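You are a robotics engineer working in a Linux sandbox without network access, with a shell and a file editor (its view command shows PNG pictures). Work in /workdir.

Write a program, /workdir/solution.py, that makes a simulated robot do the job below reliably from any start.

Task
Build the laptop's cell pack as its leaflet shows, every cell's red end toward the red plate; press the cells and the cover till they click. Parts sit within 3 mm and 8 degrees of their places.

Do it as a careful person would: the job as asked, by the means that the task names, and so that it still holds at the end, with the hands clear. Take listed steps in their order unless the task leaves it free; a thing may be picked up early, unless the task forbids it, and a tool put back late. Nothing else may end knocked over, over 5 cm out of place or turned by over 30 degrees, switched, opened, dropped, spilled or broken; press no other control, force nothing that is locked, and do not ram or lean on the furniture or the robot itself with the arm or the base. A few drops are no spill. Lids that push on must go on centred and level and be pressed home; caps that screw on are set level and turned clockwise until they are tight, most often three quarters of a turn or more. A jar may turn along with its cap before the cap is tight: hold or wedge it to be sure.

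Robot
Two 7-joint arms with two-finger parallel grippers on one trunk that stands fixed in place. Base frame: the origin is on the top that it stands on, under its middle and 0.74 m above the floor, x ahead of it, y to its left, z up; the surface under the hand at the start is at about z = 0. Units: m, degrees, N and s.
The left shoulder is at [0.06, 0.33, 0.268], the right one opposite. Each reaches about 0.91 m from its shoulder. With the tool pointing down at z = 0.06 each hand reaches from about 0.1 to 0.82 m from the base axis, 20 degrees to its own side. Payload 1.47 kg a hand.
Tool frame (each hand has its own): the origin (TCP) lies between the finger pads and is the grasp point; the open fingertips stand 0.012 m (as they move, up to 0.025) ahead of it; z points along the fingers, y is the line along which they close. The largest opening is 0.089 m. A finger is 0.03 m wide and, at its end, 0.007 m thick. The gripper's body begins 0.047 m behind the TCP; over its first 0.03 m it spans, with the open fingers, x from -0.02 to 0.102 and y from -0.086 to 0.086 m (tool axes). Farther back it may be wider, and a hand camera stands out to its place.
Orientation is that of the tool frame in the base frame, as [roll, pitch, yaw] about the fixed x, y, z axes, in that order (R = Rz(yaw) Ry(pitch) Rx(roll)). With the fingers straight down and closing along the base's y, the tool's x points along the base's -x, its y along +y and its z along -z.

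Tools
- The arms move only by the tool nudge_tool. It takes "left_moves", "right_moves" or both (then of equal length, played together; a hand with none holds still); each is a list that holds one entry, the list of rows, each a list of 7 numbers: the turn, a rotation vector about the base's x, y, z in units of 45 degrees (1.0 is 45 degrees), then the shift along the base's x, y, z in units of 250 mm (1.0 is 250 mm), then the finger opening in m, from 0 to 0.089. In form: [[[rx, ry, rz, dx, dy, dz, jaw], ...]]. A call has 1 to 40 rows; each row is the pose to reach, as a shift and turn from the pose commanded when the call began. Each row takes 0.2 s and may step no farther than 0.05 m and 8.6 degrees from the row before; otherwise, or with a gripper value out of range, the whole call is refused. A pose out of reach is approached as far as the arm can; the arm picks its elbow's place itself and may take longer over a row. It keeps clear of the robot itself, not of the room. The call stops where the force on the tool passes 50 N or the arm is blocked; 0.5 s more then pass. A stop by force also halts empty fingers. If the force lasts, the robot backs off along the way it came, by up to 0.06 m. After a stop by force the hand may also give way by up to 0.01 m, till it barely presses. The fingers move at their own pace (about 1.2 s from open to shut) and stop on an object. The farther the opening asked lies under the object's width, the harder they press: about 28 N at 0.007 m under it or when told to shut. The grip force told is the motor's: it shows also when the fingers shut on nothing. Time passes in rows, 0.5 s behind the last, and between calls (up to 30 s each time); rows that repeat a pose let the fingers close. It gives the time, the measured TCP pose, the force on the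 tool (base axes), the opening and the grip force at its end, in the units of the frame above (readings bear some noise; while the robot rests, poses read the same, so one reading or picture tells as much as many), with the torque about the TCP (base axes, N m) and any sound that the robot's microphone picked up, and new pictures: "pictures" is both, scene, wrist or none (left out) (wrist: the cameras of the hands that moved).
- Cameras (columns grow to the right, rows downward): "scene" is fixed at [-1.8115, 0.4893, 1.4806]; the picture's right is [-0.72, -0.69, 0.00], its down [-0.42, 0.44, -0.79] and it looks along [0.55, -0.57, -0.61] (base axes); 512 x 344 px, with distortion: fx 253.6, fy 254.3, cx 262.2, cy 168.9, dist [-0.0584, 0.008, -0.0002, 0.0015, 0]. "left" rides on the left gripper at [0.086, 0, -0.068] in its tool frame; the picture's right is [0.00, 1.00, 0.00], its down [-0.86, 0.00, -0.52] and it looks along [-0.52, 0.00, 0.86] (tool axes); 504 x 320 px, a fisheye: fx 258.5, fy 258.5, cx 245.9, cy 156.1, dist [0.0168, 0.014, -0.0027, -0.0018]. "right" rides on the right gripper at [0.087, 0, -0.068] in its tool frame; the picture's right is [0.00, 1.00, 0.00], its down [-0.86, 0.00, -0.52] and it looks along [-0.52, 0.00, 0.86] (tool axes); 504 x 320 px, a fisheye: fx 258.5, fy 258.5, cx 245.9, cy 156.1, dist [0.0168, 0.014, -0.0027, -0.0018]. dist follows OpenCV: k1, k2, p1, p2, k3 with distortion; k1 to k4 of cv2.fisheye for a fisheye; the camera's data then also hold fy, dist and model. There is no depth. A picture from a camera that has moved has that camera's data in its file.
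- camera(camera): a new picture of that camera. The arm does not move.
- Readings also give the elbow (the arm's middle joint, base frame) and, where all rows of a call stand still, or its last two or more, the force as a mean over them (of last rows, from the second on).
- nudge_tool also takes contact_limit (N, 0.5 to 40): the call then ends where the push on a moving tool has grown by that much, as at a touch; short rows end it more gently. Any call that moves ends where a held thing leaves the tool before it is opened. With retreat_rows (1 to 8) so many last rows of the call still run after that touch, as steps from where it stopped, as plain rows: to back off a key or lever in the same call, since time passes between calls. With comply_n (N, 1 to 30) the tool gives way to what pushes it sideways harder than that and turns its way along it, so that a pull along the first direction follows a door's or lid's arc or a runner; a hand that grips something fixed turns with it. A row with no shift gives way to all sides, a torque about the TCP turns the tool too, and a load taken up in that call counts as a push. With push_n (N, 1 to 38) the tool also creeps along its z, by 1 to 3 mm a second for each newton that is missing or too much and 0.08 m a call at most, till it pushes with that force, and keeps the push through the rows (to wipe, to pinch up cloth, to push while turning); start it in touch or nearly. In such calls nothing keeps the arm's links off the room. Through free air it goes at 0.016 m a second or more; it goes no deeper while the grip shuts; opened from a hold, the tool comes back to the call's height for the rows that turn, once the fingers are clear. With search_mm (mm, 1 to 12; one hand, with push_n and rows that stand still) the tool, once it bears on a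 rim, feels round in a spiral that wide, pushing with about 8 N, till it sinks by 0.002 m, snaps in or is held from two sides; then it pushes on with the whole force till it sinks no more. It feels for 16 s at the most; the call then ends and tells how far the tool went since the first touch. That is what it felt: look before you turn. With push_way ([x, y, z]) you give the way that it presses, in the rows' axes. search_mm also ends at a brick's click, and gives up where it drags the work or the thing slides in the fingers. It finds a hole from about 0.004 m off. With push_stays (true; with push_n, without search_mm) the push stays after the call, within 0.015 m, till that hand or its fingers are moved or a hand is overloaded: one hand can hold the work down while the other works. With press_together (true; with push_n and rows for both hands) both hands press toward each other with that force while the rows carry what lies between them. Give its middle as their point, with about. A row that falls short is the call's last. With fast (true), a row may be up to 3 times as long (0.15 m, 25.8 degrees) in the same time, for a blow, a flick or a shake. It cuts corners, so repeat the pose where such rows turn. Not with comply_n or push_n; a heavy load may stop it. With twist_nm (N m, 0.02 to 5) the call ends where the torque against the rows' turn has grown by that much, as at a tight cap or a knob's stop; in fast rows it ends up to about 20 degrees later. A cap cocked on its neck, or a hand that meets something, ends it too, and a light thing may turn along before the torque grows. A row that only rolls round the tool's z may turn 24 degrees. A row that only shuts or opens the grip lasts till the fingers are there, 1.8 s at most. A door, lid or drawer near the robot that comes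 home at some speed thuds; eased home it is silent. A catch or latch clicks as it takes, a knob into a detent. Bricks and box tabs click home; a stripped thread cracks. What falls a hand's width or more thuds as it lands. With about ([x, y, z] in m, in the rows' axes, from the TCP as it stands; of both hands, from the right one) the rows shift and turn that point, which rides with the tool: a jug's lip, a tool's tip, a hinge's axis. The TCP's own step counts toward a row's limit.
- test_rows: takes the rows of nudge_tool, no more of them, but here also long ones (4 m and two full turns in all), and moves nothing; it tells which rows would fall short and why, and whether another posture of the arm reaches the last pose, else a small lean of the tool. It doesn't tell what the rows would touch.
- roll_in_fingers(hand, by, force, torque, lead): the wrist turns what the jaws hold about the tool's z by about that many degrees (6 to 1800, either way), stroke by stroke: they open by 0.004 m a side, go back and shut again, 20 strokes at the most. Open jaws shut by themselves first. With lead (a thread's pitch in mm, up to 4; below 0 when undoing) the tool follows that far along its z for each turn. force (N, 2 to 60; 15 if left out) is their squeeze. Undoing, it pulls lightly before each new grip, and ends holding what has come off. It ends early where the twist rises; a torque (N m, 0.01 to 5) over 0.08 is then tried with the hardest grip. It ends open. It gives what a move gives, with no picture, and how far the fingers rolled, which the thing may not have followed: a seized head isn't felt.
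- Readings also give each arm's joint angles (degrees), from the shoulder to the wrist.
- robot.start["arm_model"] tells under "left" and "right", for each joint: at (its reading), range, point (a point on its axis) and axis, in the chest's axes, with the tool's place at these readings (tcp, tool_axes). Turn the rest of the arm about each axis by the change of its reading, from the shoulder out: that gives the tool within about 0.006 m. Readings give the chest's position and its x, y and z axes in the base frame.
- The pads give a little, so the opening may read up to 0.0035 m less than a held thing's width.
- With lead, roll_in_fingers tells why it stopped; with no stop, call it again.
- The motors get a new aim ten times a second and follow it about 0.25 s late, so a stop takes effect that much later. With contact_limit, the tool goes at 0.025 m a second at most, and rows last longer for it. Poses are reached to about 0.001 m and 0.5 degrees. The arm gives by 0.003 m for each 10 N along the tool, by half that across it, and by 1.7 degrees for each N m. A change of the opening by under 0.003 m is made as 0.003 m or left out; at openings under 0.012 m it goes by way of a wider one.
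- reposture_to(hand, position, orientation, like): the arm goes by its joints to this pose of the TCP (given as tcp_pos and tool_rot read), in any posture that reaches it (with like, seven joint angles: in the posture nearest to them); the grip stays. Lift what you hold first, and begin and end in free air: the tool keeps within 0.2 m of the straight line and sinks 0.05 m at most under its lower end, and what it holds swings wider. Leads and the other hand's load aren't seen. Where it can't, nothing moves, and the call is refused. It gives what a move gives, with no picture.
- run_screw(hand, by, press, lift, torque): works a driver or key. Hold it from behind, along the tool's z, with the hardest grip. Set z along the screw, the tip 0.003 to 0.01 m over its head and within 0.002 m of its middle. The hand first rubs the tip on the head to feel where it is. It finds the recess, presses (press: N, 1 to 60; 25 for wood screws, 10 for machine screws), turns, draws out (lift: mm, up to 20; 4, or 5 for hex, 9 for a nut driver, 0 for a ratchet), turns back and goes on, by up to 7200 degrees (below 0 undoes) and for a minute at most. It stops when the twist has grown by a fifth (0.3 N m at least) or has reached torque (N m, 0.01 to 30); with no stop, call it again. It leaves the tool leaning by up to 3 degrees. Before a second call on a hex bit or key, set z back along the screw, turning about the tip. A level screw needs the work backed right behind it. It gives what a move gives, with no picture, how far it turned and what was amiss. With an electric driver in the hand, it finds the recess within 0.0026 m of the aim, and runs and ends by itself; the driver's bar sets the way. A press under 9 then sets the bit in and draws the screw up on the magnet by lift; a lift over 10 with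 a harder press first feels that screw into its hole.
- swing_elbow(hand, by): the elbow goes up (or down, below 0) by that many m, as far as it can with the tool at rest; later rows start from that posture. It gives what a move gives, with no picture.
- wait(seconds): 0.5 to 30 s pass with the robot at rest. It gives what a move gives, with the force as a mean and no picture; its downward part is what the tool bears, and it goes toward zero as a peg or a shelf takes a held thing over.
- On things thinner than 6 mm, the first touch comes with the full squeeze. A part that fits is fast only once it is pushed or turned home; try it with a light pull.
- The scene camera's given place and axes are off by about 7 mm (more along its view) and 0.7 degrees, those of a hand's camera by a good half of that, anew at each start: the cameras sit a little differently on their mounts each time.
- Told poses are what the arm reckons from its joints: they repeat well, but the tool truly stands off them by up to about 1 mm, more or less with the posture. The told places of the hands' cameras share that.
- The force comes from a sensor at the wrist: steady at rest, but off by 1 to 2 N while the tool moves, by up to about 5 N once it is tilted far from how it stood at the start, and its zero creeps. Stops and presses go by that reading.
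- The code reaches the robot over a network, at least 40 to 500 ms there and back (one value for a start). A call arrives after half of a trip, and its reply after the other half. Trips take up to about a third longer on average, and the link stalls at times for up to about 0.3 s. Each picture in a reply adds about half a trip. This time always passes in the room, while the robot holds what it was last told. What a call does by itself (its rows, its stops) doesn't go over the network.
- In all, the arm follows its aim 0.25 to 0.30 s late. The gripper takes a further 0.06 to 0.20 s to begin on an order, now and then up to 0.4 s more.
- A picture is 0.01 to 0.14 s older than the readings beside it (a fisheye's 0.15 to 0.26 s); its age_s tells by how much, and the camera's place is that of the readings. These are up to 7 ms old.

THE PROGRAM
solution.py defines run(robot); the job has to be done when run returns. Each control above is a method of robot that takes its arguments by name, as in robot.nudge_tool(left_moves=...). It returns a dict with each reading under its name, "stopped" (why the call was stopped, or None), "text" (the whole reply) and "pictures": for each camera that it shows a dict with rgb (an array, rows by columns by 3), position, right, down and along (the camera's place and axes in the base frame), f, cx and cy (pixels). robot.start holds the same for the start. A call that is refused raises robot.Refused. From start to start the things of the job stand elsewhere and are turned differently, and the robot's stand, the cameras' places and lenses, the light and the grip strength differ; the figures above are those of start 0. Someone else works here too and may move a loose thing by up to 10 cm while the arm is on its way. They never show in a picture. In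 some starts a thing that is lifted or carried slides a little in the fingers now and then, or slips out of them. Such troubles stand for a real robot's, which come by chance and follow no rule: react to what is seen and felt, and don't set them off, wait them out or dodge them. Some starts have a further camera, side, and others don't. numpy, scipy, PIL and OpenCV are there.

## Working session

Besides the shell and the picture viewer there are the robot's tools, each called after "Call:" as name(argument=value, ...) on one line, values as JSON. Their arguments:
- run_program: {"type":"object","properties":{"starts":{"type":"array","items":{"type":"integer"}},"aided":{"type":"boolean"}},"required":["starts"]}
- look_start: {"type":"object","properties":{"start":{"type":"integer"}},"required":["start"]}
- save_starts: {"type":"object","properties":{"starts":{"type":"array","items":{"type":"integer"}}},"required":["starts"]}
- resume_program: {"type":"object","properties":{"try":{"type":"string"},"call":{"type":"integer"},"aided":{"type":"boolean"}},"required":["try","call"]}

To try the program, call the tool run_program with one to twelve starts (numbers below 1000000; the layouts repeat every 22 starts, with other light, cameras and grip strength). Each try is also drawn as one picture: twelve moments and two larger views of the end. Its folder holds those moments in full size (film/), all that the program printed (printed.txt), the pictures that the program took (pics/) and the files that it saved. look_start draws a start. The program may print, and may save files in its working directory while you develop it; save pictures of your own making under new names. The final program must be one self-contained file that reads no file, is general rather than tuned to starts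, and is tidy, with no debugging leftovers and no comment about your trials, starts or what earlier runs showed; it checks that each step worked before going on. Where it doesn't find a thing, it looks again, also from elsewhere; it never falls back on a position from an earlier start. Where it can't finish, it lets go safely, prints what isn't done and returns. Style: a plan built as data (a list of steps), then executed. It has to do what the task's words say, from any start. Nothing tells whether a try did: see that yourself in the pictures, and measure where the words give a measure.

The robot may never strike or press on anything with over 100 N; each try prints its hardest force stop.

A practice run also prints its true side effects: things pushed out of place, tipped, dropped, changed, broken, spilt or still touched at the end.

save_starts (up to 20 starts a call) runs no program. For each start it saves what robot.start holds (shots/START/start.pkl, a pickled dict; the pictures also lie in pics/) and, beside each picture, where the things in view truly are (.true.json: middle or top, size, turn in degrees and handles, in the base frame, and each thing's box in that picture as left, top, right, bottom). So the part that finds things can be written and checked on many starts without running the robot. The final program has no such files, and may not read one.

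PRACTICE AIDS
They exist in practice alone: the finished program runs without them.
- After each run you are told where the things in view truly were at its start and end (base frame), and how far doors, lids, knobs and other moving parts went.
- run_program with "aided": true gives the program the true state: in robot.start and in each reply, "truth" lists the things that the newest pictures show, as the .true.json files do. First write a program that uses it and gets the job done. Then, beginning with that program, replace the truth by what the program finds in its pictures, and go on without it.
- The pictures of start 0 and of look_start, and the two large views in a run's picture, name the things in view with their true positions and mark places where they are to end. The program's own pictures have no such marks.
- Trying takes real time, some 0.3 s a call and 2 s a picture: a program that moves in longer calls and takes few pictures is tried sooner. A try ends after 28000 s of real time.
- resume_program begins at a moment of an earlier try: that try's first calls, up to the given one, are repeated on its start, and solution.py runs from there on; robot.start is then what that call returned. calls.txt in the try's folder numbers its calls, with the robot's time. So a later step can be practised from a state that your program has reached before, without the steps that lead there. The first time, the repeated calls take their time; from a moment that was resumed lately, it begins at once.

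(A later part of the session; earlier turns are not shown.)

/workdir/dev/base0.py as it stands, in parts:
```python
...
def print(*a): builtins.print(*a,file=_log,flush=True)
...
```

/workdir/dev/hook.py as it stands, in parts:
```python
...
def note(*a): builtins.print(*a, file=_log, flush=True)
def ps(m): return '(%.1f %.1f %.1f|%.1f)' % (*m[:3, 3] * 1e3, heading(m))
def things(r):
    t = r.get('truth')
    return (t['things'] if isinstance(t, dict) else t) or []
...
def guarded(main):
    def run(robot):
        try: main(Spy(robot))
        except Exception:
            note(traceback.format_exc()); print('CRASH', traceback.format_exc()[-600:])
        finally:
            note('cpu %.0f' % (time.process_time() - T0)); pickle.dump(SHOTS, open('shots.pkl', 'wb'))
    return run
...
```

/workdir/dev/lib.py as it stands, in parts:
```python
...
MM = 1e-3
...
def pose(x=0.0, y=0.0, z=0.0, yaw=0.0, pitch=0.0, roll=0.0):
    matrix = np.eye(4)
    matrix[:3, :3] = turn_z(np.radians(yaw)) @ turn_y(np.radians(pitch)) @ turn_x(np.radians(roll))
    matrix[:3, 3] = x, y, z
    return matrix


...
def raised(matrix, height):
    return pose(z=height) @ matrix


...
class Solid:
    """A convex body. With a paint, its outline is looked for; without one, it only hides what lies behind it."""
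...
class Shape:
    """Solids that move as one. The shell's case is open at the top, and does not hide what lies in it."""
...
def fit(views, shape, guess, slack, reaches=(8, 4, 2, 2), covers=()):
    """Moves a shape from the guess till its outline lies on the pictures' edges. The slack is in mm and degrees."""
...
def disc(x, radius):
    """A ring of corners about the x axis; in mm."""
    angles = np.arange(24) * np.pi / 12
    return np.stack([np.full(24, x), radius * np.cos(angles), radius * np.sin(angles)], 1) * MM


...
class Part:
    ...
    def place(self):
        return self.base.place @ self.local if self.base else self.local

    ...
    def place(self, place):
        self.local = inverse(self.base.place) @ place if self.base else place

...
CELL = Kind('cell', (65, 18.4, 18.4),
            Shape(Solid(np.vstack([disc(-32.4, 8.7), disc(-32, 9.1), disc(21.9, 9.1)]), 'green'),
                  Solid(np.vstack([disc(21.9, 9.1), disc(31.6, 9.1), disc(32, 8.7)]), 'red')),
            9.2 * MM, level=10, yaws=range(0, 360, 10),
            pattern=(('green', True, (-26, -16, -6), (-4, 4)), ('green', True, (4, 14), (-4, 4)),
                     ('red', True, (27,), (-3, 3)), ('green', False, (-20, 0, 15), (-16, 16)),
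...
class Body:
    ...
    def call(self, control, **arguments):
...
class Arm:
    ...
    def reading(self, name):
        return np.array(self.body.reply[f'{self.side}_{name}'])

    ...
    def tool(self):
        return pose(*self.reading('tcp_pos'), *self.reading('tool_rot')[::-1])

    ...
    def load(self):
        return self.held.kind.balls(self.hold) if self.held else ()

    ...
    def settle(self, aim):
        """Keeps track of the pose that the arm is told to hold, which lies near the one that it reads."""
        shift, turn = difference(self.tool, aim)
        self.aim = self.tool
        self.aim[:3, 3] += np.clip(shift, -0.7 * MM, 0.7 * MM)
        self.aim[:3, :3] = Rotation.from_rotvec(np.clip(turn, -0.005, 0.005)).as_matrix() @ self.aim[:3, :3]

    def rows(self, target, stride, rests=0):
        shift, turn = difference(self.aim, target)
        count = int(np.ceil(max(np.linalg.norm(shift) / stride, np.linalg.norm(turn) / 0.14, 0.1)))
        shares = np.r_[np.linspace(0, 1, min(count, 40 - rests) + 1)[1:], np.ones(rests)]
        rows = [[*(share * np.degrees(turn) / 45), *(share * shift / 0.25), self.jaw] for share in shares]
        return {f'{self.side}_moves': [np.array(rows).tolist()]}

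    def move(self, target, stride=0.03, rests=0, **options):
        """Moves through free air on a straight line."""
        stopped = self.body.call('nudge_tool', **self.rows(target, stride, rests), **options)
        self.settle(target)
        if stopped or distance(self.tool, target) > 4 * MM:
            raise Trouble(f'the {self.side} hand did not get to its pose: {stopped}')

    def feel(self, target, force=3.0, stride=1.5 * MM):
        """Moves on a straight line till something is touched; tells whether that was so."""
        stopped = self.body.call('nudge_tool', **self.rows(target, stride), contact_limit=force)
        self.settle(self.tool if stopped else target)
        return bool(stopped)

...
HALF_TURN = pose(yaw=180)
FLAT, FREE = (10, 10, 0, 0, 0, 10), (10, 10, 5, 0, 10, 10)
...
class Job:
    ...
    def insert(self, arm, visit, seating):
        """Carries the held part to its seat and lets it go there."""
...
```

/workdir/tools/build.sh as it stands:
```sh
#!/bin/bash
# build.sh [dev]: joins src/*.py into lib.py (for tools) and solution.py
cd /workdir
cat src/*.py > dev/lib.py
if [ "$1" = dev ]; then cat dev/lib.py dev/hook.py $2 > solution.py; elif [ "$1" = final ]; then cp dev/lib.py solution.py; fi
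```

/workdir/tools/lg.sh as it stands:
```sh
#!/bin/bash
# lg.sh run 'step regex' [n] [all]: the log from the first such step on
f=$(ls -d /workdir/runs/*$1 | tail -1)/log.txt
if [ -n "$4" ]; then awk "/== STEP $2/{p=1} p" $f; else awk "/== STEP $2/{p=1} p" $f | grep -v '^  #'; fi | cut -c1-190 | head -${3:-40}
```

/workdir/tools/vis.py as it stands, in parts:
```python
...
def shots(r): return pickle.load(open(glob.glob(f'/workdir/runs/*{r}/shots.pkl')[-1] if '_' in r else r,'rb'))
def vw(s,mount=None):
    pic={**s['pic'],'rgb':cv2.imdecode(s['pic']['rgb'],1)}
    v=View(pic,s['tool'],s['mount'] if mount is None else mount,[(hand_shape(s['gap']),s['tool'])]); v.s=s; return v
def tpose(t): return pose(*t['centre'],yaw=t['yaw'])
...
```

```bash
cd /workdir && tools/lg.sh 021_start8 cover 200 all | sed -n 76,125p | cut -c1-125; for r in 021_start3 020_start17 019_start17; do echo $r; tools/lg.sh $r cover 200 all | awk '/insert/{p=1} p' | grep -v "rep \|-1.2\]" | cut -c1-125 | head -24; done
```

```text
  #392 t822 nud l d[  0.   0. -19.] r0.0 n13 lim3 -> [270.2 310.5  40.1] g58.0 F[0.  0.5 0.5]  STOP stopped in row 10 (left h
  #393 t823 nud l d[ 0.    0.   12.34] r0.0 n1 -> [269.9 310.5  53.1] g58.0 F[0.  0.5 0. ]  
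!! TROUBLE in insert : the cover does not go in
  #394 t824 nud l d[0. 0. 0.] r0.0 n1 -> [269.9 310.6  52.8] g58.0 F[-0.2  0.4  0. ]  
  #395 t826 nud l d[ 0.   0.  47.2] r0.0 n2 -> [270.2 310.5 100.1] g58.0 F[-0.2  0.5 -0.1]  
== STEP cover cpu 52
 insert
  #396 t828 rep l J[ 62 -37 -62 154 -41  54 127] off 3 -> [380.3 320.1 115.3] g58.0 F[-0.2  0.3  0. ]  
  #397 t829 nud l d[0. 0. 0.] r0.0 n1 PIC91 -> [380.3 320.2 115.1] g58.0 F[-0.1  0.2  0.1]  
   track shell True (269.4 317.5 0.0|-85.7) p-0.0 ERR[-0.5 0.4 0.0|0.3] tilt0 0.88/449
  #398 t831 rep l J[ 49 -66 -52 172 -49  71 137] off 2 -> [269.8 311.9 105.1] g58.0 F[0.  0.3 0. ]  
  #399 t832 nud l d[0. 0. 0.] r0.0 n1 PIC92 -> [270.3 311.9 105.3] g58.0 F[0.  0.4 0.1]  
   hold cover [0.0 -0.1 -0.0|p-0.0 y-0.0] 1.00/194 book ERR[0.2 -0.2 -1.7|0.3] tilt0
  #400 t834 nud l d[ -0.13  -0.26 -35.  ] r0.0 n4 PIC93 -> [269.9 311.5  70.5] g58.0 F[-0.1  0.3 -0.1]  
   hold cover [-0.0 -0.1 0.0|p0.0 y-0.0] 1.00/194 book ERR[0.6 0.4 -1.5|0.3] tilt0
  #401 t836 nud l d[  0.  -0. -18.] r0.0 n3 -> [270.5 311.9  52.8] g58.0 F[-0.1  0.4  0. ]  
  #402 t839 nud l d[  0.   0. -19.] r0.0 n13 lim3 -> [270.9 311.9  40.2] g58.0 F[-0.2  0.4  1.2]  STOP stopped in row 10 (lef
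  #403 t841 nud l d[ 0.    0.   12.25] r0.0 n1 -> [270.4 311.9  52.2] g58.0 F[ 0.1  0.4 -0.2]  
  #404 t842 nud l d[-1.16  0.69  0.  ] r0.2 n2 -> [268.9 311.9  51.8] g58.0 F[-0.1  0.4 -0.1]  
  #405 t846 nud l d[  0.14   0.   -19.  ] r0.0 n13 lim3 -> [269.3 311.9  34.7] g58.0 F[-0.1 -0.1  1.6]  STOP stopped in row 1
  #406 t848 nud l d[0. 0. 0.] r0.0 n1 -> [269.2 311.9  34.6] g68.5 F[0.  0.3 0.3]  
  #407 t849 nud l d[ 0.  0. 35.] r0.0 n4 PIC94 -> [269.3 312.2  69.9] g68.5 F[-0.3  0.3  0.1]  
   seated [-0.5 -0.5 -1.0|p0.1 y0.0] 1.00/194 ERR[0.5 0.3 -0.5|0.3] tilt0
 press
  #408 t852 nud l d[0. 0. 0.] r0.0 n1 -> [269.2 312.2  69.7] g0.0 F[-0.3  0.4  0.1]  
  #409 t853 nud l d[  0.07   5.62 -13.7 ] r0.2 n3 -> [269.1 318.1  55.8] g0.0 F[0.  0.3 0.4]  
  #410 t856 nud l d[  0.   0. -10.] r0.0 n7 lim3 -> [269.8 317.7  50.1] g0.0 F[0.  0.5 1.2]  STOP stopped in row 6 (left hand
  #411 t857 nud l d[ 0.   0.  -1.2] r0.0 n3 -> [270.1 317.6  49.9] g0.0 F[-0.3  0.3  3. ]  
  #412 t859 nud l d[ 0.   0.  -1.2] r0.0 n3 -> [269.9 317.7  49.8] g0.0 F[0.4 0.4 5.6]  
  #413 t860 nud l d[ 0.   0.  -1.2] r0.0 n3 -> [270.3 317.8  49.8] g0.0 F[-2.8  0.8  9.8]  
  #414 t862 nud l d[ 0.   0.  -1.2] r0.0 n3 -> [270.4 317.8  49.7] g0.0 F[-1.8  0.3 12.2]  
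  #415 t864 nud l d[ 0.   0.  -1.2] r0.0 n3 -> [270.7 317.8  49.6] g0.0 F[-2.9  0.3 15.6]  
  #416 t865 nud l d[ 0.   0.  -1.2] r0.0 n3 -> [271.  317.7  49.3] g0.0 F[-4.   0.3 18.7]  
  #417 t867 nud l d[ 0.   0.  -1.2] r0.0 n3 -> [271.1 317.6  48.2] g0.0 F[-5.4  0.4 22. ] snap 
  #418 t869 nud l d[-0.43 -0.18 18.3 ] r0.2 n4 -> [268.8 317.7  60.1] g0.0 F[-0.1  0.4  0.3]  
  #419 t870 nud l d[ 0.  0. 50.] r0.0 n2 -> [268.5 317.5 110.3] g0.0 F[-0.4  0.1  0.6]  
cpu 52
021_start3
 insert
  #359 t759 nud r d[0. 0. 0.] r0.0 n1 PIC82 -> [263.8 -12.2 114.1] g58.0 F[-0.5 -0.6  0. ]  
   track shell True (164.4 33.7 0.0|-115.2) p-0.0 ERR[-0.8 0.0 0.0|-0.2] tilt0 0.80/451
  #361 t763 nud r d[0. 0. 0.] r0.0 n1 PIC83 -> [164.8  34.4 104.3] g58.0 F[-0.5 -0.3 -0.1]  
   hold cover [0.7 -0.1 -0.8|p0.0 y-0.2] 1.00/194 book ERR[0.7 -0.3 -1.0|0.1] tilt0
  #362 t765 nud r d[  0.52   0.38 -34.17] r0.3 n4 PIC84 -> [165.3  34.1  69.7] g58.0 F[-0.6 -0.5 -0.4]  
   hold cover [0.1 -0.1 -0.1|p-0.0 y-0.1] 1.00/194 book ERR[0.9 0.3 -0.7|-0.4] tilt0
  #363 t767 nud r d[  0.03   0.07 -17.89] r0.0 n3 -> [165.2  34.5  52.4] g58.0 F[-0.5 -0.4  0.2]  
  #364 t770 nud r d[  0.   0. -19.] r0.0 n13 lim3 -> [165.4  35.   40.3] g58.0 F[-0.4 -0.4  0.4]  STOP stopped in row 10 (rig
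  #365 t771 nud r d[ 0.    0.   11.64] r0.0 n1 -> [165.3  33.9  51.6] g58.0 F[-0.5 -0.2 -0.1]  
  #366 t772 nud r d[-0.14  1.03 -0.  ] r0.2 n2 -> [165.2  35.1  52.3] g58.0 F[-0.4 -0.3 -0.2]  
  #367 t776 nud r d[  0.   0. -19.] r0.0 n13 lim3 -> [165.5  35.5  40. ] g58.0 F[-0.3 -0.2  0.3]  STOP stopped in row 10 (rig
  #368 t777 nud r d[ 0.    0.   11.94] r0.0 n1 -> [165.3  35.2  52. ] g58.0 F[-0.6 -0.3 -0.2]  
  #369 t778 nud r d[-1.09 -1.67  0.  ] r0.4 n2 -> [163.9  34.1  51.8] g58.0 F[-0.6 -0.5 -0.2]  
  #370 t781 nud r d[  0.   0. -19.] r0.0 n13 lim3 -> [163.8  33.7  39.9] g58.0 F[-0.4 -0.1  0.1]  STOP stopped in row 10 (rig
  #371 t782 nud r d[ 0.    0.   12.04] r0.0 n1 -> [164.   33.9  52.1] g58.0 F[-0.5 -0.5 -0.5]  
  #372 t784 nud r d[ 1.94  0.6  -0.  ] r0.3 n2 -> [165.9  34.6  51.8] g58.0 F[-0.8 -0.5 -0.2]  
  #373 t787 nud r d[  0.   0. -19.] r0.0 n13 lim3 -> [166.1  34.9  40.2] g58.0 F[-0.3 -0.4  0.6]  STOP stopped in row 10 (rig
  #374 t788 nud r d[ 0.    0.   11.74] r0.0 n1 -> [165.8  34.2  51.7] g58.0 F[-0.6 -0.3 -0.2]  
  #375 t790 nud r d[-2.17  0.26  0.  ] r0.2 n2 -> [163.8  34.4  51.9] g58.0 F[-0.8 -0.1 -0.2]  
  #376 t792 nud r d[  0.     0.06 -19.  ] r0.1 n13 lim3 -> [164.2  35.1  40.2] g58.0 F[-0.4 -0.8  0.2]  STOP stopped in row 1
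  #377 t794 nud r d[ 0.    0.   11.74] r0.0 n1 -> [163.7  34.4  52.1] g58.0 F[-0.3 -0.5  0. ]  
  #378 t796 nud r d[ 1.49  1.44 -0.  ] r0.3 n2 -> [164.7  36.2  52.1] g58.0 F[-0.7 -0.1 -0.1]  
  #379 t799 nud r d[  0.29   0.   -19.  ] r0.0 n13 lim3 -> [164.9  36.3  40.2] g58.0 F[-0.7 -0.6  0.6]  STOP stopped in row 1
020_start17
019_start17
 insert
  #315 t566 nud r d[0. 0. 0.] r0.0 n1 PIC83 -> [157.9 -76.8 113.5] g58.1 F[ 0.1  0.4 -0.3]  
   track shell True (268.1 -81.6 0.0|-92.4) p-0.0 ERR[-0.4 0.1 0.0|-0.4] tilt0 0.91/483
  #317 t571 nud r d[0. 0. 0.] r0.0 n1 PIC84 -> [378.  -85.7 113.3] g58.1 F[ 0.1  0.3 -0.3]  
   track shell True (267.5 -82.1 0.0|-92.2) p-0.0 ERR[0.1 -0.5 0.0|-0.2] tilt0 0.87/417
  #319 t575 nud r d[0. 0. 0.] r0.0 n1 PIC85 -> [267.5 -82.1 103.9] g58.1 F[ 0.3  0.3 -0.1]  
   hold [0.1 -0.1 -0.6|p-0.9 y-0.0] 1.00/196 spread [0.3  0.04 0.39 0.   0.14 0.08] book ERR[-0.8 0.5 0.7|179.9] tilt0
  #320 t577 nud r d[ -0.39  -0.48 -35.  ] r0.0 n4 PIC86 -> [267.4 -82.   69. ] g58.1 F[ 0.2  0.1 -0.2]  
   hold [0.1 -0.1 -0.6|p-0.9 y-0.0] 1.00/196 spread [0.3  0.04 0.39 0.   0.14 0.08] book ERR[-0.9 0.4 -0.2|179.9] tilt0
  #321 t578 nud r d[  0.   0. -18.] r0.0 n3 -> [267.2 -82.1  50.9] g58.1 F[0.3 0.  0.2]  
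  #322 t582 nud r d[  0.   0. -19.] r0.0 n13 lim3 -> [267.7 -81.8  34.4] g58.1 F[0.  0.1 0.9]  STOP stopped in row 13 (right 
  #323 t583 nud r d[0. 0. 0.] r0.0 n1 -> [267.6 -81.8  34.4] g68.3 F[-0.1  0.1  0. ]  
  #324 t584 nud r d[ 0.  0. 35.] r0.0 n4 PIC87 -> [267.2 -82.2  69.4] g68.3 F[0.5 0.1 0.1]  
   seated [-0.4 -0.2 -0.2|p-1.3 y0.0] 1.00/196 ERR[0.1 -0.5 -0.5|179.8] tilt0
 press
  #325 t586 nud r d[0. 0. 0.] r0.0 n1 -> [267.2 -82.2  69.3] g0.0 F[0.3 0.4 0.1]  
  #326 t588 nud r d[ -0.2   -0.32 -13.4 ] r0.1 n3 -> [266.9 -82.7  56.6] g0.0 F[0.2 0.3 0.4]  
  #327 t590 nud r d[  0.   0. -10.] r0.0 n7 lim3 -> [267.7 -82.2  49.9] g0.0 F[0.3 0.2 0.8]  STOP stopped in row 6 (right han
  #337 t604 nud r d[-0.2   0.08 20.9 ] r0.2 n5 -> [267.3 -82.7  59.8] g0.0 F[0.1 0.2 0.3]  
  #338 t605 nud r d[ 0.  0. 50.] r0.0 n2 -> [267.  -82.9 110.5] g0.0 F[0.1 0.7 0.8]  
cpu 42
```

```bash
cd /workdir && cat > dev/exp9.py <<'EOF'

def main(robot):
    job = Job(robot); body = job.body; arm = body.arms[1]; arm.jaw = 0.045
    def shell():
        arm.move(arm.aim, pictures='both')
        return [(t['name'][-5:], np.round(np.array(t['centre']) * 1e3, 1), t['yaw'], t['tilt']) for t in things(body.reply) if 'shell' in t['name'] or 'cover' in t['name']]
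    note(shell())
    good = None
    for off in [None, (1.2, 0, 0), (0, 1.2, 0), (0, 0, 0.8), (-1, -1, -0.8), (2, 1, 0.5), (-3, 0, 0), (0, 2.5, 0), (1, 1, 1.5)]:
        if off:
            arm.move(raised(arm.aim, 0.054 - arm.tool[2, 3]), 0.005)
            t = good @ pose(off[0] * MM, off[1] * MM, 0, off[2]); t[2, 3] = 0.054
            arm.move(t, rests=1)
            arm.feel(raised(t, -0.021))
        body.call('nudge_tool', **arm.rows(arm.aim, 1.0), push_n=8, search_mm=3)
        arm.settle(arm.tool)
        note(off, ' | '.join(l for l in body.reply['text'].split('\n') if not l.startswith(('left', 'right', 'chest', 'head', 'time')))[:600])
        note('   ', ps(arm.tool), shell())
        if arm.tool[2, 3] < 0.037: good = arm.tool
        if good is None or body.clicks: break
run = guarded(main)
EOF
tools/build.sh dev dev/exp9.py
```

```text
(no output)
```

Call:
resume_program(try="021_start3", call=364, aided=true)

```text
start 3: the program ran to its end; ended at 813 s after 9 calls; force stops 0; side effects: pack cover is still touched; picture: runs/023_start3/film.png
truly, at the start (base frame, m): lower battery shell middle [0.164, 0.032, 0.006], turned -114.0 degrees; black contact plate middle [0.373, 0.241, 0.014], turned -71.0 degrees; white contact plate middle [0.348, 0.317, 0.014], turned -71.0 degrees; white contact plate middle [0.386, 0.203, 0.014], turned -71.0 degrees; red contact plate middle [0.361, 0.279, 0.014], turned -71.0 degrees; green guard board middle [0.427, -0.135, 0.014], turned -90.0 degrees; green lithium cell middle [0.232, 0.372, 0.009], turned -26.0 degrees; green lithium cell middle [0.493, 0.265, 0.009], turned 88.0 degrees; green lithium cell middle [0.436, 0.004, 0.009], turned -153.0 degrees; green lithium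 cell middle [0.154, -0.186, 0.009], turned 16.0 degrees; green lithium cell middle [0.421, -0.312, 0.009], turned -95.0 degrees; green lithium cell middle [0.35, -0.202, 0.009], turned -20.0 degrees; battery cover middle [0.311, 0.039, 0.01], turned -88.0 degrees; battery leaflet middle [0.612, -0.089, 0.133], turned -94.0 degrees; pink plate rack middle [0.367, 0.26, 0.006], turned -71.0 degrees; pink board rack middle [0.427, -0.135, 0.006], turned -90.0 degrees
truly, at the end (base frame, m): lower battery shell middle [0.166, 0.031, 0.006], turned -118.0 degrees; black contact plate middle [0.214, 0.123, 0.011], turned -118.0 degrees; white contact plate middle [0.18, 0.062, 0.011], turned -118.0 degrees; white contact plate middle [0.147, 0.002, 0.011], turned -118.0 degrees; red contact plate middle [0.115, -0.058, 0.011], turned -118.0 degrees; green guard board middle [0.186, 0.02, 0.012], turned -118.0 degrees; green lithium cell middle [0.188, 0.098, 0.012], turned -119.0 degrees; green lithium cell middle [0.155, 0.037, 0.012], turned -118.0 degrees; green lithium cell middle [0.141, -0.034, 0.012], turned -118.0 degrees; green lithium cell middle [0.174, 0.027, 0.012], turned -119.0 degrees; green lithium cell middle [0.122, -0.023, 0.012], turned -118.0 degrees; green lithium cell middle [0.207, 0.088, 0.012], turned -118.0 degrees; battery cover middle [0.165, 0.031, 0.033], turned -118.0 degrees; pink cell rest middle [0.258, 0.25, 0.004], turned -90.0 degrees; pink cell rest middle [0.258, -0.19, 0.004], turned -90.0 degrees; pink plate rack middle [0.367, 0.26, 0.006], turned -71.0 degrees
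CRASH Traceback (most recent call last):
  File "solution.py", line 1644, in run
    try: main(Spy(robot))
         ~~~~^^^^^^^^^^^^
  File "solution.py", line 1700, in main
    arm.move(raised(arm.aim, 0.054 - arm.tool[2, 3]), 0.005)
    ~~~~~~~~^^^^^^^^^^^^^^^^^^^^^^^^^^^^^^^^^^^^^^^^^^^^^^^^
  File "solution.py", line 1662, in g
    try: r = f(self, *a, **k)
             ~^^^^^^^^^^^^^^^
  File "solution.py", line 945, in move
    raise Trouble(f'the {self.side} hand did not get to its pose: {stopped}')
<run_path>.Trouble: the right hand did not get to its pose: None
```

```bash
cd /workdir && cut -c1-700 runs/023_start3/log.txt | head -24
```

```text
  #1 t771 nud r d[0. 0. 0.] r0.0 n1 PIC0 -> [165.5  34.7  40.2] g58.0 F[-0.4 -0.4  0.4]  
[('shell', array([164.,  33.,   6.]), -115.0, 0), ('cover', array([166.,  34.,  22.]), -115.0, 0)]
  #2 t782 nud r d[0. 0. 0.] r0.0 n1 -> [166.1  33.   34.2] g58.0 F[-0.8 -0.6  1.8]  STOP stopped in row 1 (right hand): it sank and bears again, or is held from two sides; the commanded pose is now the measured one
!! STOP 2 stopped in row 1 (right hand): it sank and bears again, or is held from two sides; the commanded pose is now the measured one
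None the right tool went since the first touch: [0.0004, -0.0028, -0.0059] | stopped in row 1 (right hand): it sank and bears again, or is held from two sides; the commanded pose is now the measured one
  #3 t784 nud r d[0. 0. 0.] r0.0 n1 PIC0 -> [165.7  33.1  34.3] g58.0 F[ 1.4 -0.2  0.4]  
    (166.1 33.0 34.2|64.8) [('shell', array([166.,  33.,   6.]), -115.0, 0), ('cover', array([166.,  33.,  16.]), -115.0, 0)]
  #4 t786 nud r d[ 0.   0.  19.7] r0.0 n4 -> [165.4  33.6  53.4] g58.0 F[-0.5 -0.4  0.2]  
  #5 t788 nud r d[0.11 1.19 0.1 ] r0.2 n2 -> [165.4  34.5  54.2] g58.0 F[-0.6 -0.6 -0.2]  
  #6 t791 nud r d[  0.11   0.   -21.  ] r0.0 n15 lim3 -> [165.4  34.9  39.8] g58.0 F[-0.4 -0.4  0.8]  STOP stopped in row 12 (right hand): the force on the tool changed by as much as was asked; the commanded pose now lies on the row's line, as far along as 
  #7 t809 nud r d[0. 0. 0.] r0.0 n1 -> [166.2  34.   33.6] g58.0 F[0.1 1.1 8.5]  
(1.2, 0, 0) the right tool went since the first touch: [0.0004, -0.001, -0.0049]
  #8 t810 nud r d[0. 0. 0.] r0.0 n1 PIC0 -> [166.2  33.9  33.7] g58.0 F[0.6 1.6 6.4]  
    (166.2 34.0 33.6|63.4) [('shell', array([167.,  34.,   6.]), -117.0, 0), ('cover', array([167.,  34.,  16.]), -117.0, 0)]
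  #9 t812 nud r d[ 0.   0.  20.3] r0.0 n5 -> [164.7  30.7  50.3] g58.0 F[-0.7 -0.1 -0.6]  
!! TROUBLE in move : the right hand did not get to its pose: None
Traceback (most recent call last):
  File "solution.py", line 1644, in run
    try: main(Spy(robot))
         ~~~~^^^^^^^^^^^^
  File "solution.py", line 1700, in main
    arm.move(raised(arm.aim, 0.054 - arm.tool[2, 3]), 0.005)
    ~~~~~~~~^^^^^^^^^^^^^^^^^^^^^^^^^^^^^^^^^^^^^^^^^^^^^^^^
  File "solution.py", line 1662, in g
```

```bash
cd /workdir && cat > dev/exp9.py <<'EOF'

def wiggle(arm, R=2.5, Y=1.0, n=32):
    k = np.arange(1, n + 1); r = R * MM * np.minimum(0.3 + k / n, 1) * (k < n); a = k * np.pi / 4
    rows = np.zeros((n, 7)); rows[:, 2] = Y / 45 * np.sin(k * 1.25) * (k < n)
    rows[:, 3], rows[:, 4], rows[:, 5], rows[:, 6] = r * np.cos(a) / .25, r * np.sin(a) / .25, -2 * MM / .25, arm.jaw
    arm.body.call('nudge_tool', **{arm.side + '_moves': [rows.tolist()]})
    arm.settle(raised(arm.aim, -2 * MM)); arm.aim = arm.tool
def main(robot):
    job = Job(robot); body = job.body; arm = body.arms[1]; arm.jaw = 0.045
    def shell():
        arm.body.call('nudge_tool', **arm.rows(arm.aim, 1), pictures='both')
        return [(np.round(np.array(t['centre']) * 1e3, 1), t['yaw'], t['tilt']) for t in things(body.reply) if 'shell' in t['name'] or 'cover' in t['name']]
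    note(shell())
    good = None
    for off in [None, (1.2, 0, 0), (0, 1.2, 0), (0, 0, 0.8), (-1, -1, -0.8), (2, 1, 0.5), (-2, 0, 0), (0, 2, 0), (1, 1, 1.2), (0, -1.5, 1), (-1.5, 0, -1)]:
        if off:
            try: arm.move(raised(arm.aim, 0.056 - arm.tool[2, 3]), 0.005)
            except Trouble: pass
            t = good @ pose(off[0] * MM, off[1] * MM, 0, off[2]); t[2, 3] = 0.054
            arm.move(t, rests=1)
            arm.feel(raised(t, -0.021))
        zs = [arm.tool[2, 3]]
        for _ in range(3):
            if arm.tool[2, 3] < 0.037: break
            wiggle(arm); zs.append(arm.tool[2, 3])
            if arm.reading('force')[2] < 2.5: arm.feel(raised(arm.aim, 0.033 - arm.aim[2, 3])); zs.append(arm.tool[2, 3])
        note('RES', off, np.array(zs) * 1e3, ps(arm.tool), shell())
        if arm.tool[2, 3] < 0.037: good = arm.tool
        if good is None or body.clicks: break
run = guarded(main)
EOF
tools/build.sh dev dev/exp9.py
```

```text
(no output)
```

Call:
resume_program(try="021_start3", call=364, aided=true)

```text
start 3: the program ran to its end; ended at 984 s after 69 calls; force stops 0; side effects: pack cover is still touched; picture: runs/024_start3/film.png
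truly, at the start (base frame, m): lower battery shell middle [0.164, 0.032, 0.006], turned -114.0 degrees; black contact plate middle [0.373, 0.241, 0.014], turned -71.0 degrees; white contact plate middle [0.348, 0.317, 0.014], turned -71.0 degrees; white contact plate middle [0.386, 0.203, 0.014], turned -71.0 degrees; red contact plate middle [0.361, 0.279, 0.014], turned -71.0 degrees; green guard board middle [0.427, -0.135, 0.014], turned -90.0 degrees; green lithium cell middle [0.232, 0.372, 0.009], turned -26.0 degrees; green lithium cell middle [0.493, 0.265, 0.009], turned 88.0 degrees; green lithium cell middle [0.436, 0.004, 0.009], turned -153.0 degrees; green lithium cell middle [0.154, -0.186, 0.009], turned 16.0 degrees; green lithium cell middle [0.421, -0.312, 0.009], turned -95.0 degrees; green lithium cell middle [0.35, -0.202, 0.009], turned -20.0 degrees; battery cover middle [0.311, 0.039, 0.01], turned -88.0 degrees; battery leaflet middle [0.612, -0.089, 0.133], turned -94.0 degrees; pink plate rack middle [0.367, 0.26, 0.006], turned -71.0 degrees; pink board rack middle [0.427, -0.135, 0.006], turned -90.0 degrees
truly, at the end (base frame, m): lower battery shell middle [0.168, 0.033, 0.006], turned -117.0 degrees; black contact plate middle [0.216, 0.125, 0.011], turned -117.0 degrees; battery cover middle [0.168, 0.033, 0.016], turned -117.0 degrees; pink cell rest middle [0.258, 0.25, 0.004], turned -90.0 degrees; pink cell rest middle [0.258, -0.19, 0.004], turned -90.0 degrees; pink plate rack middle [0.367, 0.26, 0.006], turned -71.0 degrees; pink board rack middle [0.427, -0.135, 0.006], turned -90.0 degrees; letter r keycap middle [0.222, -0.352, 0.006], turned -78.0 degrees; letter m keycap middle [0.274, -0.352, 0.006], turned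 -105.0 degrees; letter y keycap middle [0.326, -0.352, 0.006], turned 80.0 degrees; seven keycap middle [0.22, -0.406, 0.006], turned -170.0 degrees
```

```bash
cd /workdir && grep "RES\|n32\|!!" $(ls -d runs/* | tail -1)/log.txt | sed 's/array//g' | cut -c1-200 | head -50
```

```text
  #2 t779 nud r d[ 0. -0. -2.] r0.0 n32 -> [165.8  33.7  38.6] g58.0 F[ 0.5 -1.6 -0.1]  
RES None [40.2 38.6 35. ] (165.5 34.2 35.0|64.6) [(([165.,  33.,   6.]), -115.0, 0), (([165.,  34.,  16.]), -115.0, 0)]
  #8 t798 nud r d[ 0. -0. -2.] r0.0 n32 -> [165.8  35.4  37. ] g58.0 F[-0.5 -2.5  0. ]  
RES (1.2, 0, 0) [39.5 37.  35.5] (165.9 35.9 35.5|64.7) [(([166.,  35.,   6.]), -115.0, 0), (([166.,  35.,  17.]), -115.0, 1)]
RES (0, 1.2, 0) [35.4] (166.5 35.5 35.4|64.6) [(([166.,  35.,   6.]), -115.0, 0), (([167.,  35.,  17.]), -115.0, 1)]
RES (0, 0, 0.8) [35.3] (166.4 35.9 35.3|64.2) [(([166.,  35.,   6.]), -116.0, 0), (([166.,  35.,  17.]), -116.0, 0)]
  #22 t834 nud r d[ 0. -0. -2.] r0.0 n32 -> [165.6  34.4  38.7] g58.0 F[ 0.7 -1.4  0.3]  
  #24 t842 nud r d[ 0. -0. -2.] r0.0 n32 -> [165.7  34.   35.4] g58.0 F[-0.5 -3.   0.8]  
RES (-1, -1, -0.8) [40.8 38.7 37.4 35.4 35.3] (165.7 34.3 35.3|65.0) [(([166.,  33.,   6.]), -115.0, 0), (([166.,  34.,  17.]), -115.0, 0)]
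  #30 t860 nud r d[ 0. -0. -2.] r0.0 n32 -> [167.2  36.3  38.9] g58.0 F[ 0.9 -1.8  0.8]  
  #32 t869 nud r d[ 0. -0. -2.] r0.0 n32 -> [167.3  35.6  35.7] g58.0 F[ 0.2 -2.6  0. ]  
RES (2, 1, 0.5) [41.1 38.9 38.  35.7 35.6] (166.9 36.8 35.6|64.3) [(([167.,  36.,   6.]), -116.0, 0), (([167.,  36.,  17.]), -116.0, 1)]
  #38 t886 nud r d[ 0. -0. -2.] r0.0 n32 -> [166.7  34.8  40.2] g58.0 F[-1.4 -1.   2.8]  
  #39 t893 nud r d[ 0. -0. -2.] r0.0 n32 -> [166.9  33.9  37. ] g58.0 F[ 0.4 -2.   0.2]  
RES (-2, 0, 0) [41.1 40.2 37.  36.7] (166.6 34.2 36.7|64.4) [(([167.,  33.,   6.]), -116.0, 0), (([167.,  34.,  18.]), -116.0, 2)]
  #45 t910 nud r d[ 0. -0. -2.] r0.0 n32 -> [168.3  33.8  40.4] g58.0 F[ 0.1 -0.7 -0.5]  
  #47 t919 nud r d[ 0. -0. -2.] r0.0 n32 -> [168.2  32.4  35.9] g58.0 F[-0.5 -3.4  1.5]  
RES (0, 2, 0) [42.2 40.4 37.9 35.9 35.7] (168.2 32.8 35.7|64.3) [(([168.,  32.,   6.]), -116.0, 0), (([168.,  33.,  17.]), -116.0, 1)]
  #53 t936 nud r d[ 0. -0. -2.] r0.0 n32 -> [169.4  34.   39.8] g58.0 F[-1.  -0.4  0. ]  
  #55 t945 nud r d[ 0. -0. -2.] r0.0 n32 -> [169.2  33.6  37.3] g58.0 F[-0.3 -2.3  0. ]  
RES (1, 1, 1.2) [41.6 39.8 39.8 37.3 34.4] (169.4 34.0 34.4|63.1) [(([169.,  33.,   6.]), -117.0, 0), (([169.,  34.,  16.]), -117.0, 0)]
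  #61 t963 nud r d[ 0. -0. -2.] r0.0 n32 -> [168.   33.9  37.7] g58.0 F[ 0.  -2.2 -0.4]  
RES (0, -1.5, 1) [40.1 37.7 34.2] (167.8 34.8 34.2|62.2) [(([168.,  34.,   6.]), -118.0, 0), (([168.,  34.,  16.]), -118.0, 0)]
  #67 t981 nud r d[ 0. -0. -2.] r0.0 n32 -> [167.5  32.4  37.2] g58.0 F[ 0.1 -2.3 -0.6]  
RES (-1.5, 0, -1) [39.8 37.2 34.4] (167.4 34.0 34.4|63.4) [(([168.,  33.,   6.]), -117.0, 0), (([168.,  33.,  16.]), -117.0, 0)]
```

```bash
cd /workdir && cat > tools/h0.py <<'EOF'
import sys; sys.path.insert(0,'/workdir/tools')
from vis import *
import lib
def cell(r=9.1,a=-32.4,b=32,m=21.9): return Shape(Solid(np.vstack([disc(a, r-.4), disc(a+.4, r), disc(m, r)]), 'green'), Solid(np.vstack([disc(m, r), disc(b-.4, r), disc(b, r-.4)]), 'red'))
D=[]
for f in sorted(glob.glob(sys.argv[1])):
    S=pickle.load(open(f+'/shots.pkl','rb')); book=None
    for s in S:
        if s['held']!='cell': book=None; continue
        if book is None: book=s['hold']
        g=s['tool']@book
        ts=[t for t in s['truth'] if 'lithium' in t['name']]
        if not ts: continue
        t=min(ts,key=lambda t:np.linalg.norm(g[:3,3]-t['centre']))
        if np.linalg.norm(g[:3,3]-t['centre'])<.005: D.append((vw(s),g,np.array(t['centre']),np.sign(book[0,0])))
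print(len(D))
def ev(name,fn):
    E=np.array([np.r_[g[:3,:3].T@(fn(v,g)[:3,3]-c)*1e3,sg] for v,g,c,sg in D])
    print(name,*['dir%+d mean %s sd %s'%(sg,E[E[:,3]==sg,:3].mean(0),E[E[:,3]==sg,:3].std(0)) for sg in (1,-1)])
ev('book',lambda v,g:g)
for r,a,b in ((9.1,-32.4,32),(9.2,-32.5,32.5),(9.2,-32.4,32)):
  sh=cell(r,a,b)
  for sl in ((3,1,1,0,2,1),(3,1,.2,0,.5,1)):
    ev(str((r,a,b,sl)),lambda v,g:fit([v],sh,g,sl,(6,3,2,2)).place)
EOF
tools/build.sh; python3 tools/h0.py 'runs/021_*'
```

```text
44
book dir+1 mean [ 0.7  -0.08  0.84] sd [0.66 0.47 0.95] dir-1 mean [-0.36 -0.03 -0.11] sd [0.42 0.54 0.29]
(9.1, -32.4, 32, (3, 1, 1, 0, 2, 1)) dir+1 mean [ 1.04 -0.16  0.96] sd [0.64 0.44 0.53] dir-1 mean [-0.72 -0.16  0.23] sd [0.44 0.67 0.35]
(9.1, -32.4, 32, (3, 1, 0.2, 0, 0.5, 1)) dir+1 mean [ 0.97 -0.15  0.86] sd [0.88 0.44 0.91] dir-1 mean [-0.45 -0.15 -0.07] sd [0.41 0.7  0.29]
(9.2, -32.5, 32.5, (3, 1, 1, 0, 2, 1)) dir+1 mean [ 0.24 -0.16  0.3 ] sd [0.65 0.43 0.55] dir-1 mean [-0.54 -0.14  0.02] sd [0.42 0.67 0.33]
(9.2, -32.5, 32.5, (3, 1, 0.2, 0, 0.5, 1)) dir+1 mean [ 0.69 -0.16  0.81] sd [0.89 0.44 0.92] dir-1 mean [-0.44 -0.13 -0.1 ] sd [0.42 0.67 0.29]
(9.2, -32.4, 32, (3, 1, 1, 0, 2, 1)) dir+1 mean [ 0.86 -0.15  0.74] sd [0.64 0.44 0.54] dir-1 mean [-0.56 -0.15  0.06] sd [0.43 0.67 0.33]
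(9.2, -32.4, 32, (3, 1, 0.2, 0, 0.5, 1)) dir+1 mean [ 0.97 -0.15  0.84] sd [0.89 0.43 0.91] dir-1 mean [-0.43 -0.13 -0.09] sd [0.41 0.68 0.29]
```

```bash
cd /workdir && cat > tools/h1.py <<'EOF'
import sys; sys.path.insert(0,'/workdir/tools')
from vis import *
import lib
def cell(r=9.1,a=-32.4,b=32,m=21.9): return Shape(Solid(np.vstack([disc(a, r-.4), disc(a+.4, r), disc(m, r)]), 'green'), Solid(np.vstack([disc(m, r), disc(b-.4, r), disc(b, r-.4)]), 'red'))
D=[]
for f in sorted(glob.glob(sys.argv[1])):
    S=pickle.load(open(f+'/shots.pkl','rb'))
    for s in S:
        if s['held'] or not s['tag'].startswith('cell') or s['tool'][2,3]>.075: continue
        ts=[t for t in s['truth'] if 'lithium' in t['name'] and np.hypot(*(s['tool'][:2,3]-t['centre'][:2]))<.01 and t['centre'][2]<.0095]
        if ts:
            g=tpose(ts[0]); v=vw(s); g[2,3]=.0092
            r=[fit([v],CELL.shape,x,FLAT) for x in (g,g@HALF_TURN)]; g=g if r[0].match>r[1].match else g@HALF_TURN
            D.append((v,g,g[:3,3],np.sign(g[:3,0]@s['tool'][:3,0])))
print(len(D))
def ev(name,fn):
    F=[fn(v,g) for v,g,c,sg in D]
    E=np.array([np.r_[g[:3,:3].T@(f.place[:3,3]-c)*1e3,f.match,sg] for f,(v,g,c,sg) in zip(F,D)])
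    print(name,*['dir%+d mean %s sd %s'%(sg,E[E[:,4]==sg,:4].mean(0),E[E[:,4]==sg,:4].std(0)) for sg in (1,-1)])
for r,a,b,m in ((9.1,-32.4,32,21.9),(9.2,-32.5,32.5,21.9),(9.2,-32.5,32.5,22.5),(9.2,-32.5,32.3,22.2)):
  sh=cell(r,a,b,m)
  for sl in (FLAT,FREE): ev(str((r,a,b,m,sl[2])),lambda v,g:fit([v],sh,g,sl))
EOF
python3 tools/h1.py 'runs/021_*'
```

```text
27
(9.1, -32.4, 32, 21.9, 0) dir+1 mean [ 0.29 -0.04  0.    0.98] sd [0.41 0.51 0.   0.01] dir-1 mean [-0.13  0.11  0.    0.91] sd [0.37 0.59 0.   0.04]
(9.1, -32.4, 32, 21.9, 5) dir+1 mean [ 1.14 -0.05  1.31  0.98] sd [0.6  0.51 0.42 0.01] dir-1 mean [-0.46  0.12  0.41  0.92] sd [0.65 0.6  1.06 0.03]
(9.2, -32.5, 32.5, 21.9, 0) dir+1 mean [ 0.12 -0.04  0.    0.98] sd [0.42 0.51 0.   0.01] dir-1 mean [-0.23  0.11  0.    0.9 ] sd [0.39 0.59 0.   0.03]
(9.2, -32.5, 32.5, 21.9, 5) dir+1 mean [-0.16 -0.04 -0.44  0.98] sd [0.64 0.51 0.48 0.01] dir-1 mean [-0.09  0.12 -0.15  0.9 ] sd [0.64 0.59 1.04 0.03]
(9.2, -32.5, 32.5, 22.5, 0) dir+1 mean [-0.14 -0.04  0.    0.97] sd [0.43 0.51 0.   0.02] dir-1 mean [-0.42  0.11  0.    0.91] sd [0.4  0.59 0.   0.04]
(9.2, -32.5, 32.5, 22.5, 5) dir+1 mean [ 0.3  -0.04  0.54  0.98] sd [0.59 0.51 0.4  0.01] dir-1 mean [ 0.18  0.12 -0.95  0.92] sd [0.56 0.59 1.14 0.03]
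(9.2, -32.5, 32.3, 22.2, 0) dir+1 mean [ 0.05 -0.04  0.    0.98] sd [0.42 0.51 0.   0.01] dir-1 mean [-0.27  0.11  0.    0.91] sd [0.38 0.59 0.   0.04]
(9.2, -32.5, 32.3, 22.2, 5) dir+1 mean [ 0.47 -0.04  0.55  0.98] sd [0.59 0.51 0.4  0.01] dir-1 mean [ 0.08  0.12 -0.58  0.92] sd [0.58 0.59 1.07 0.04]
```

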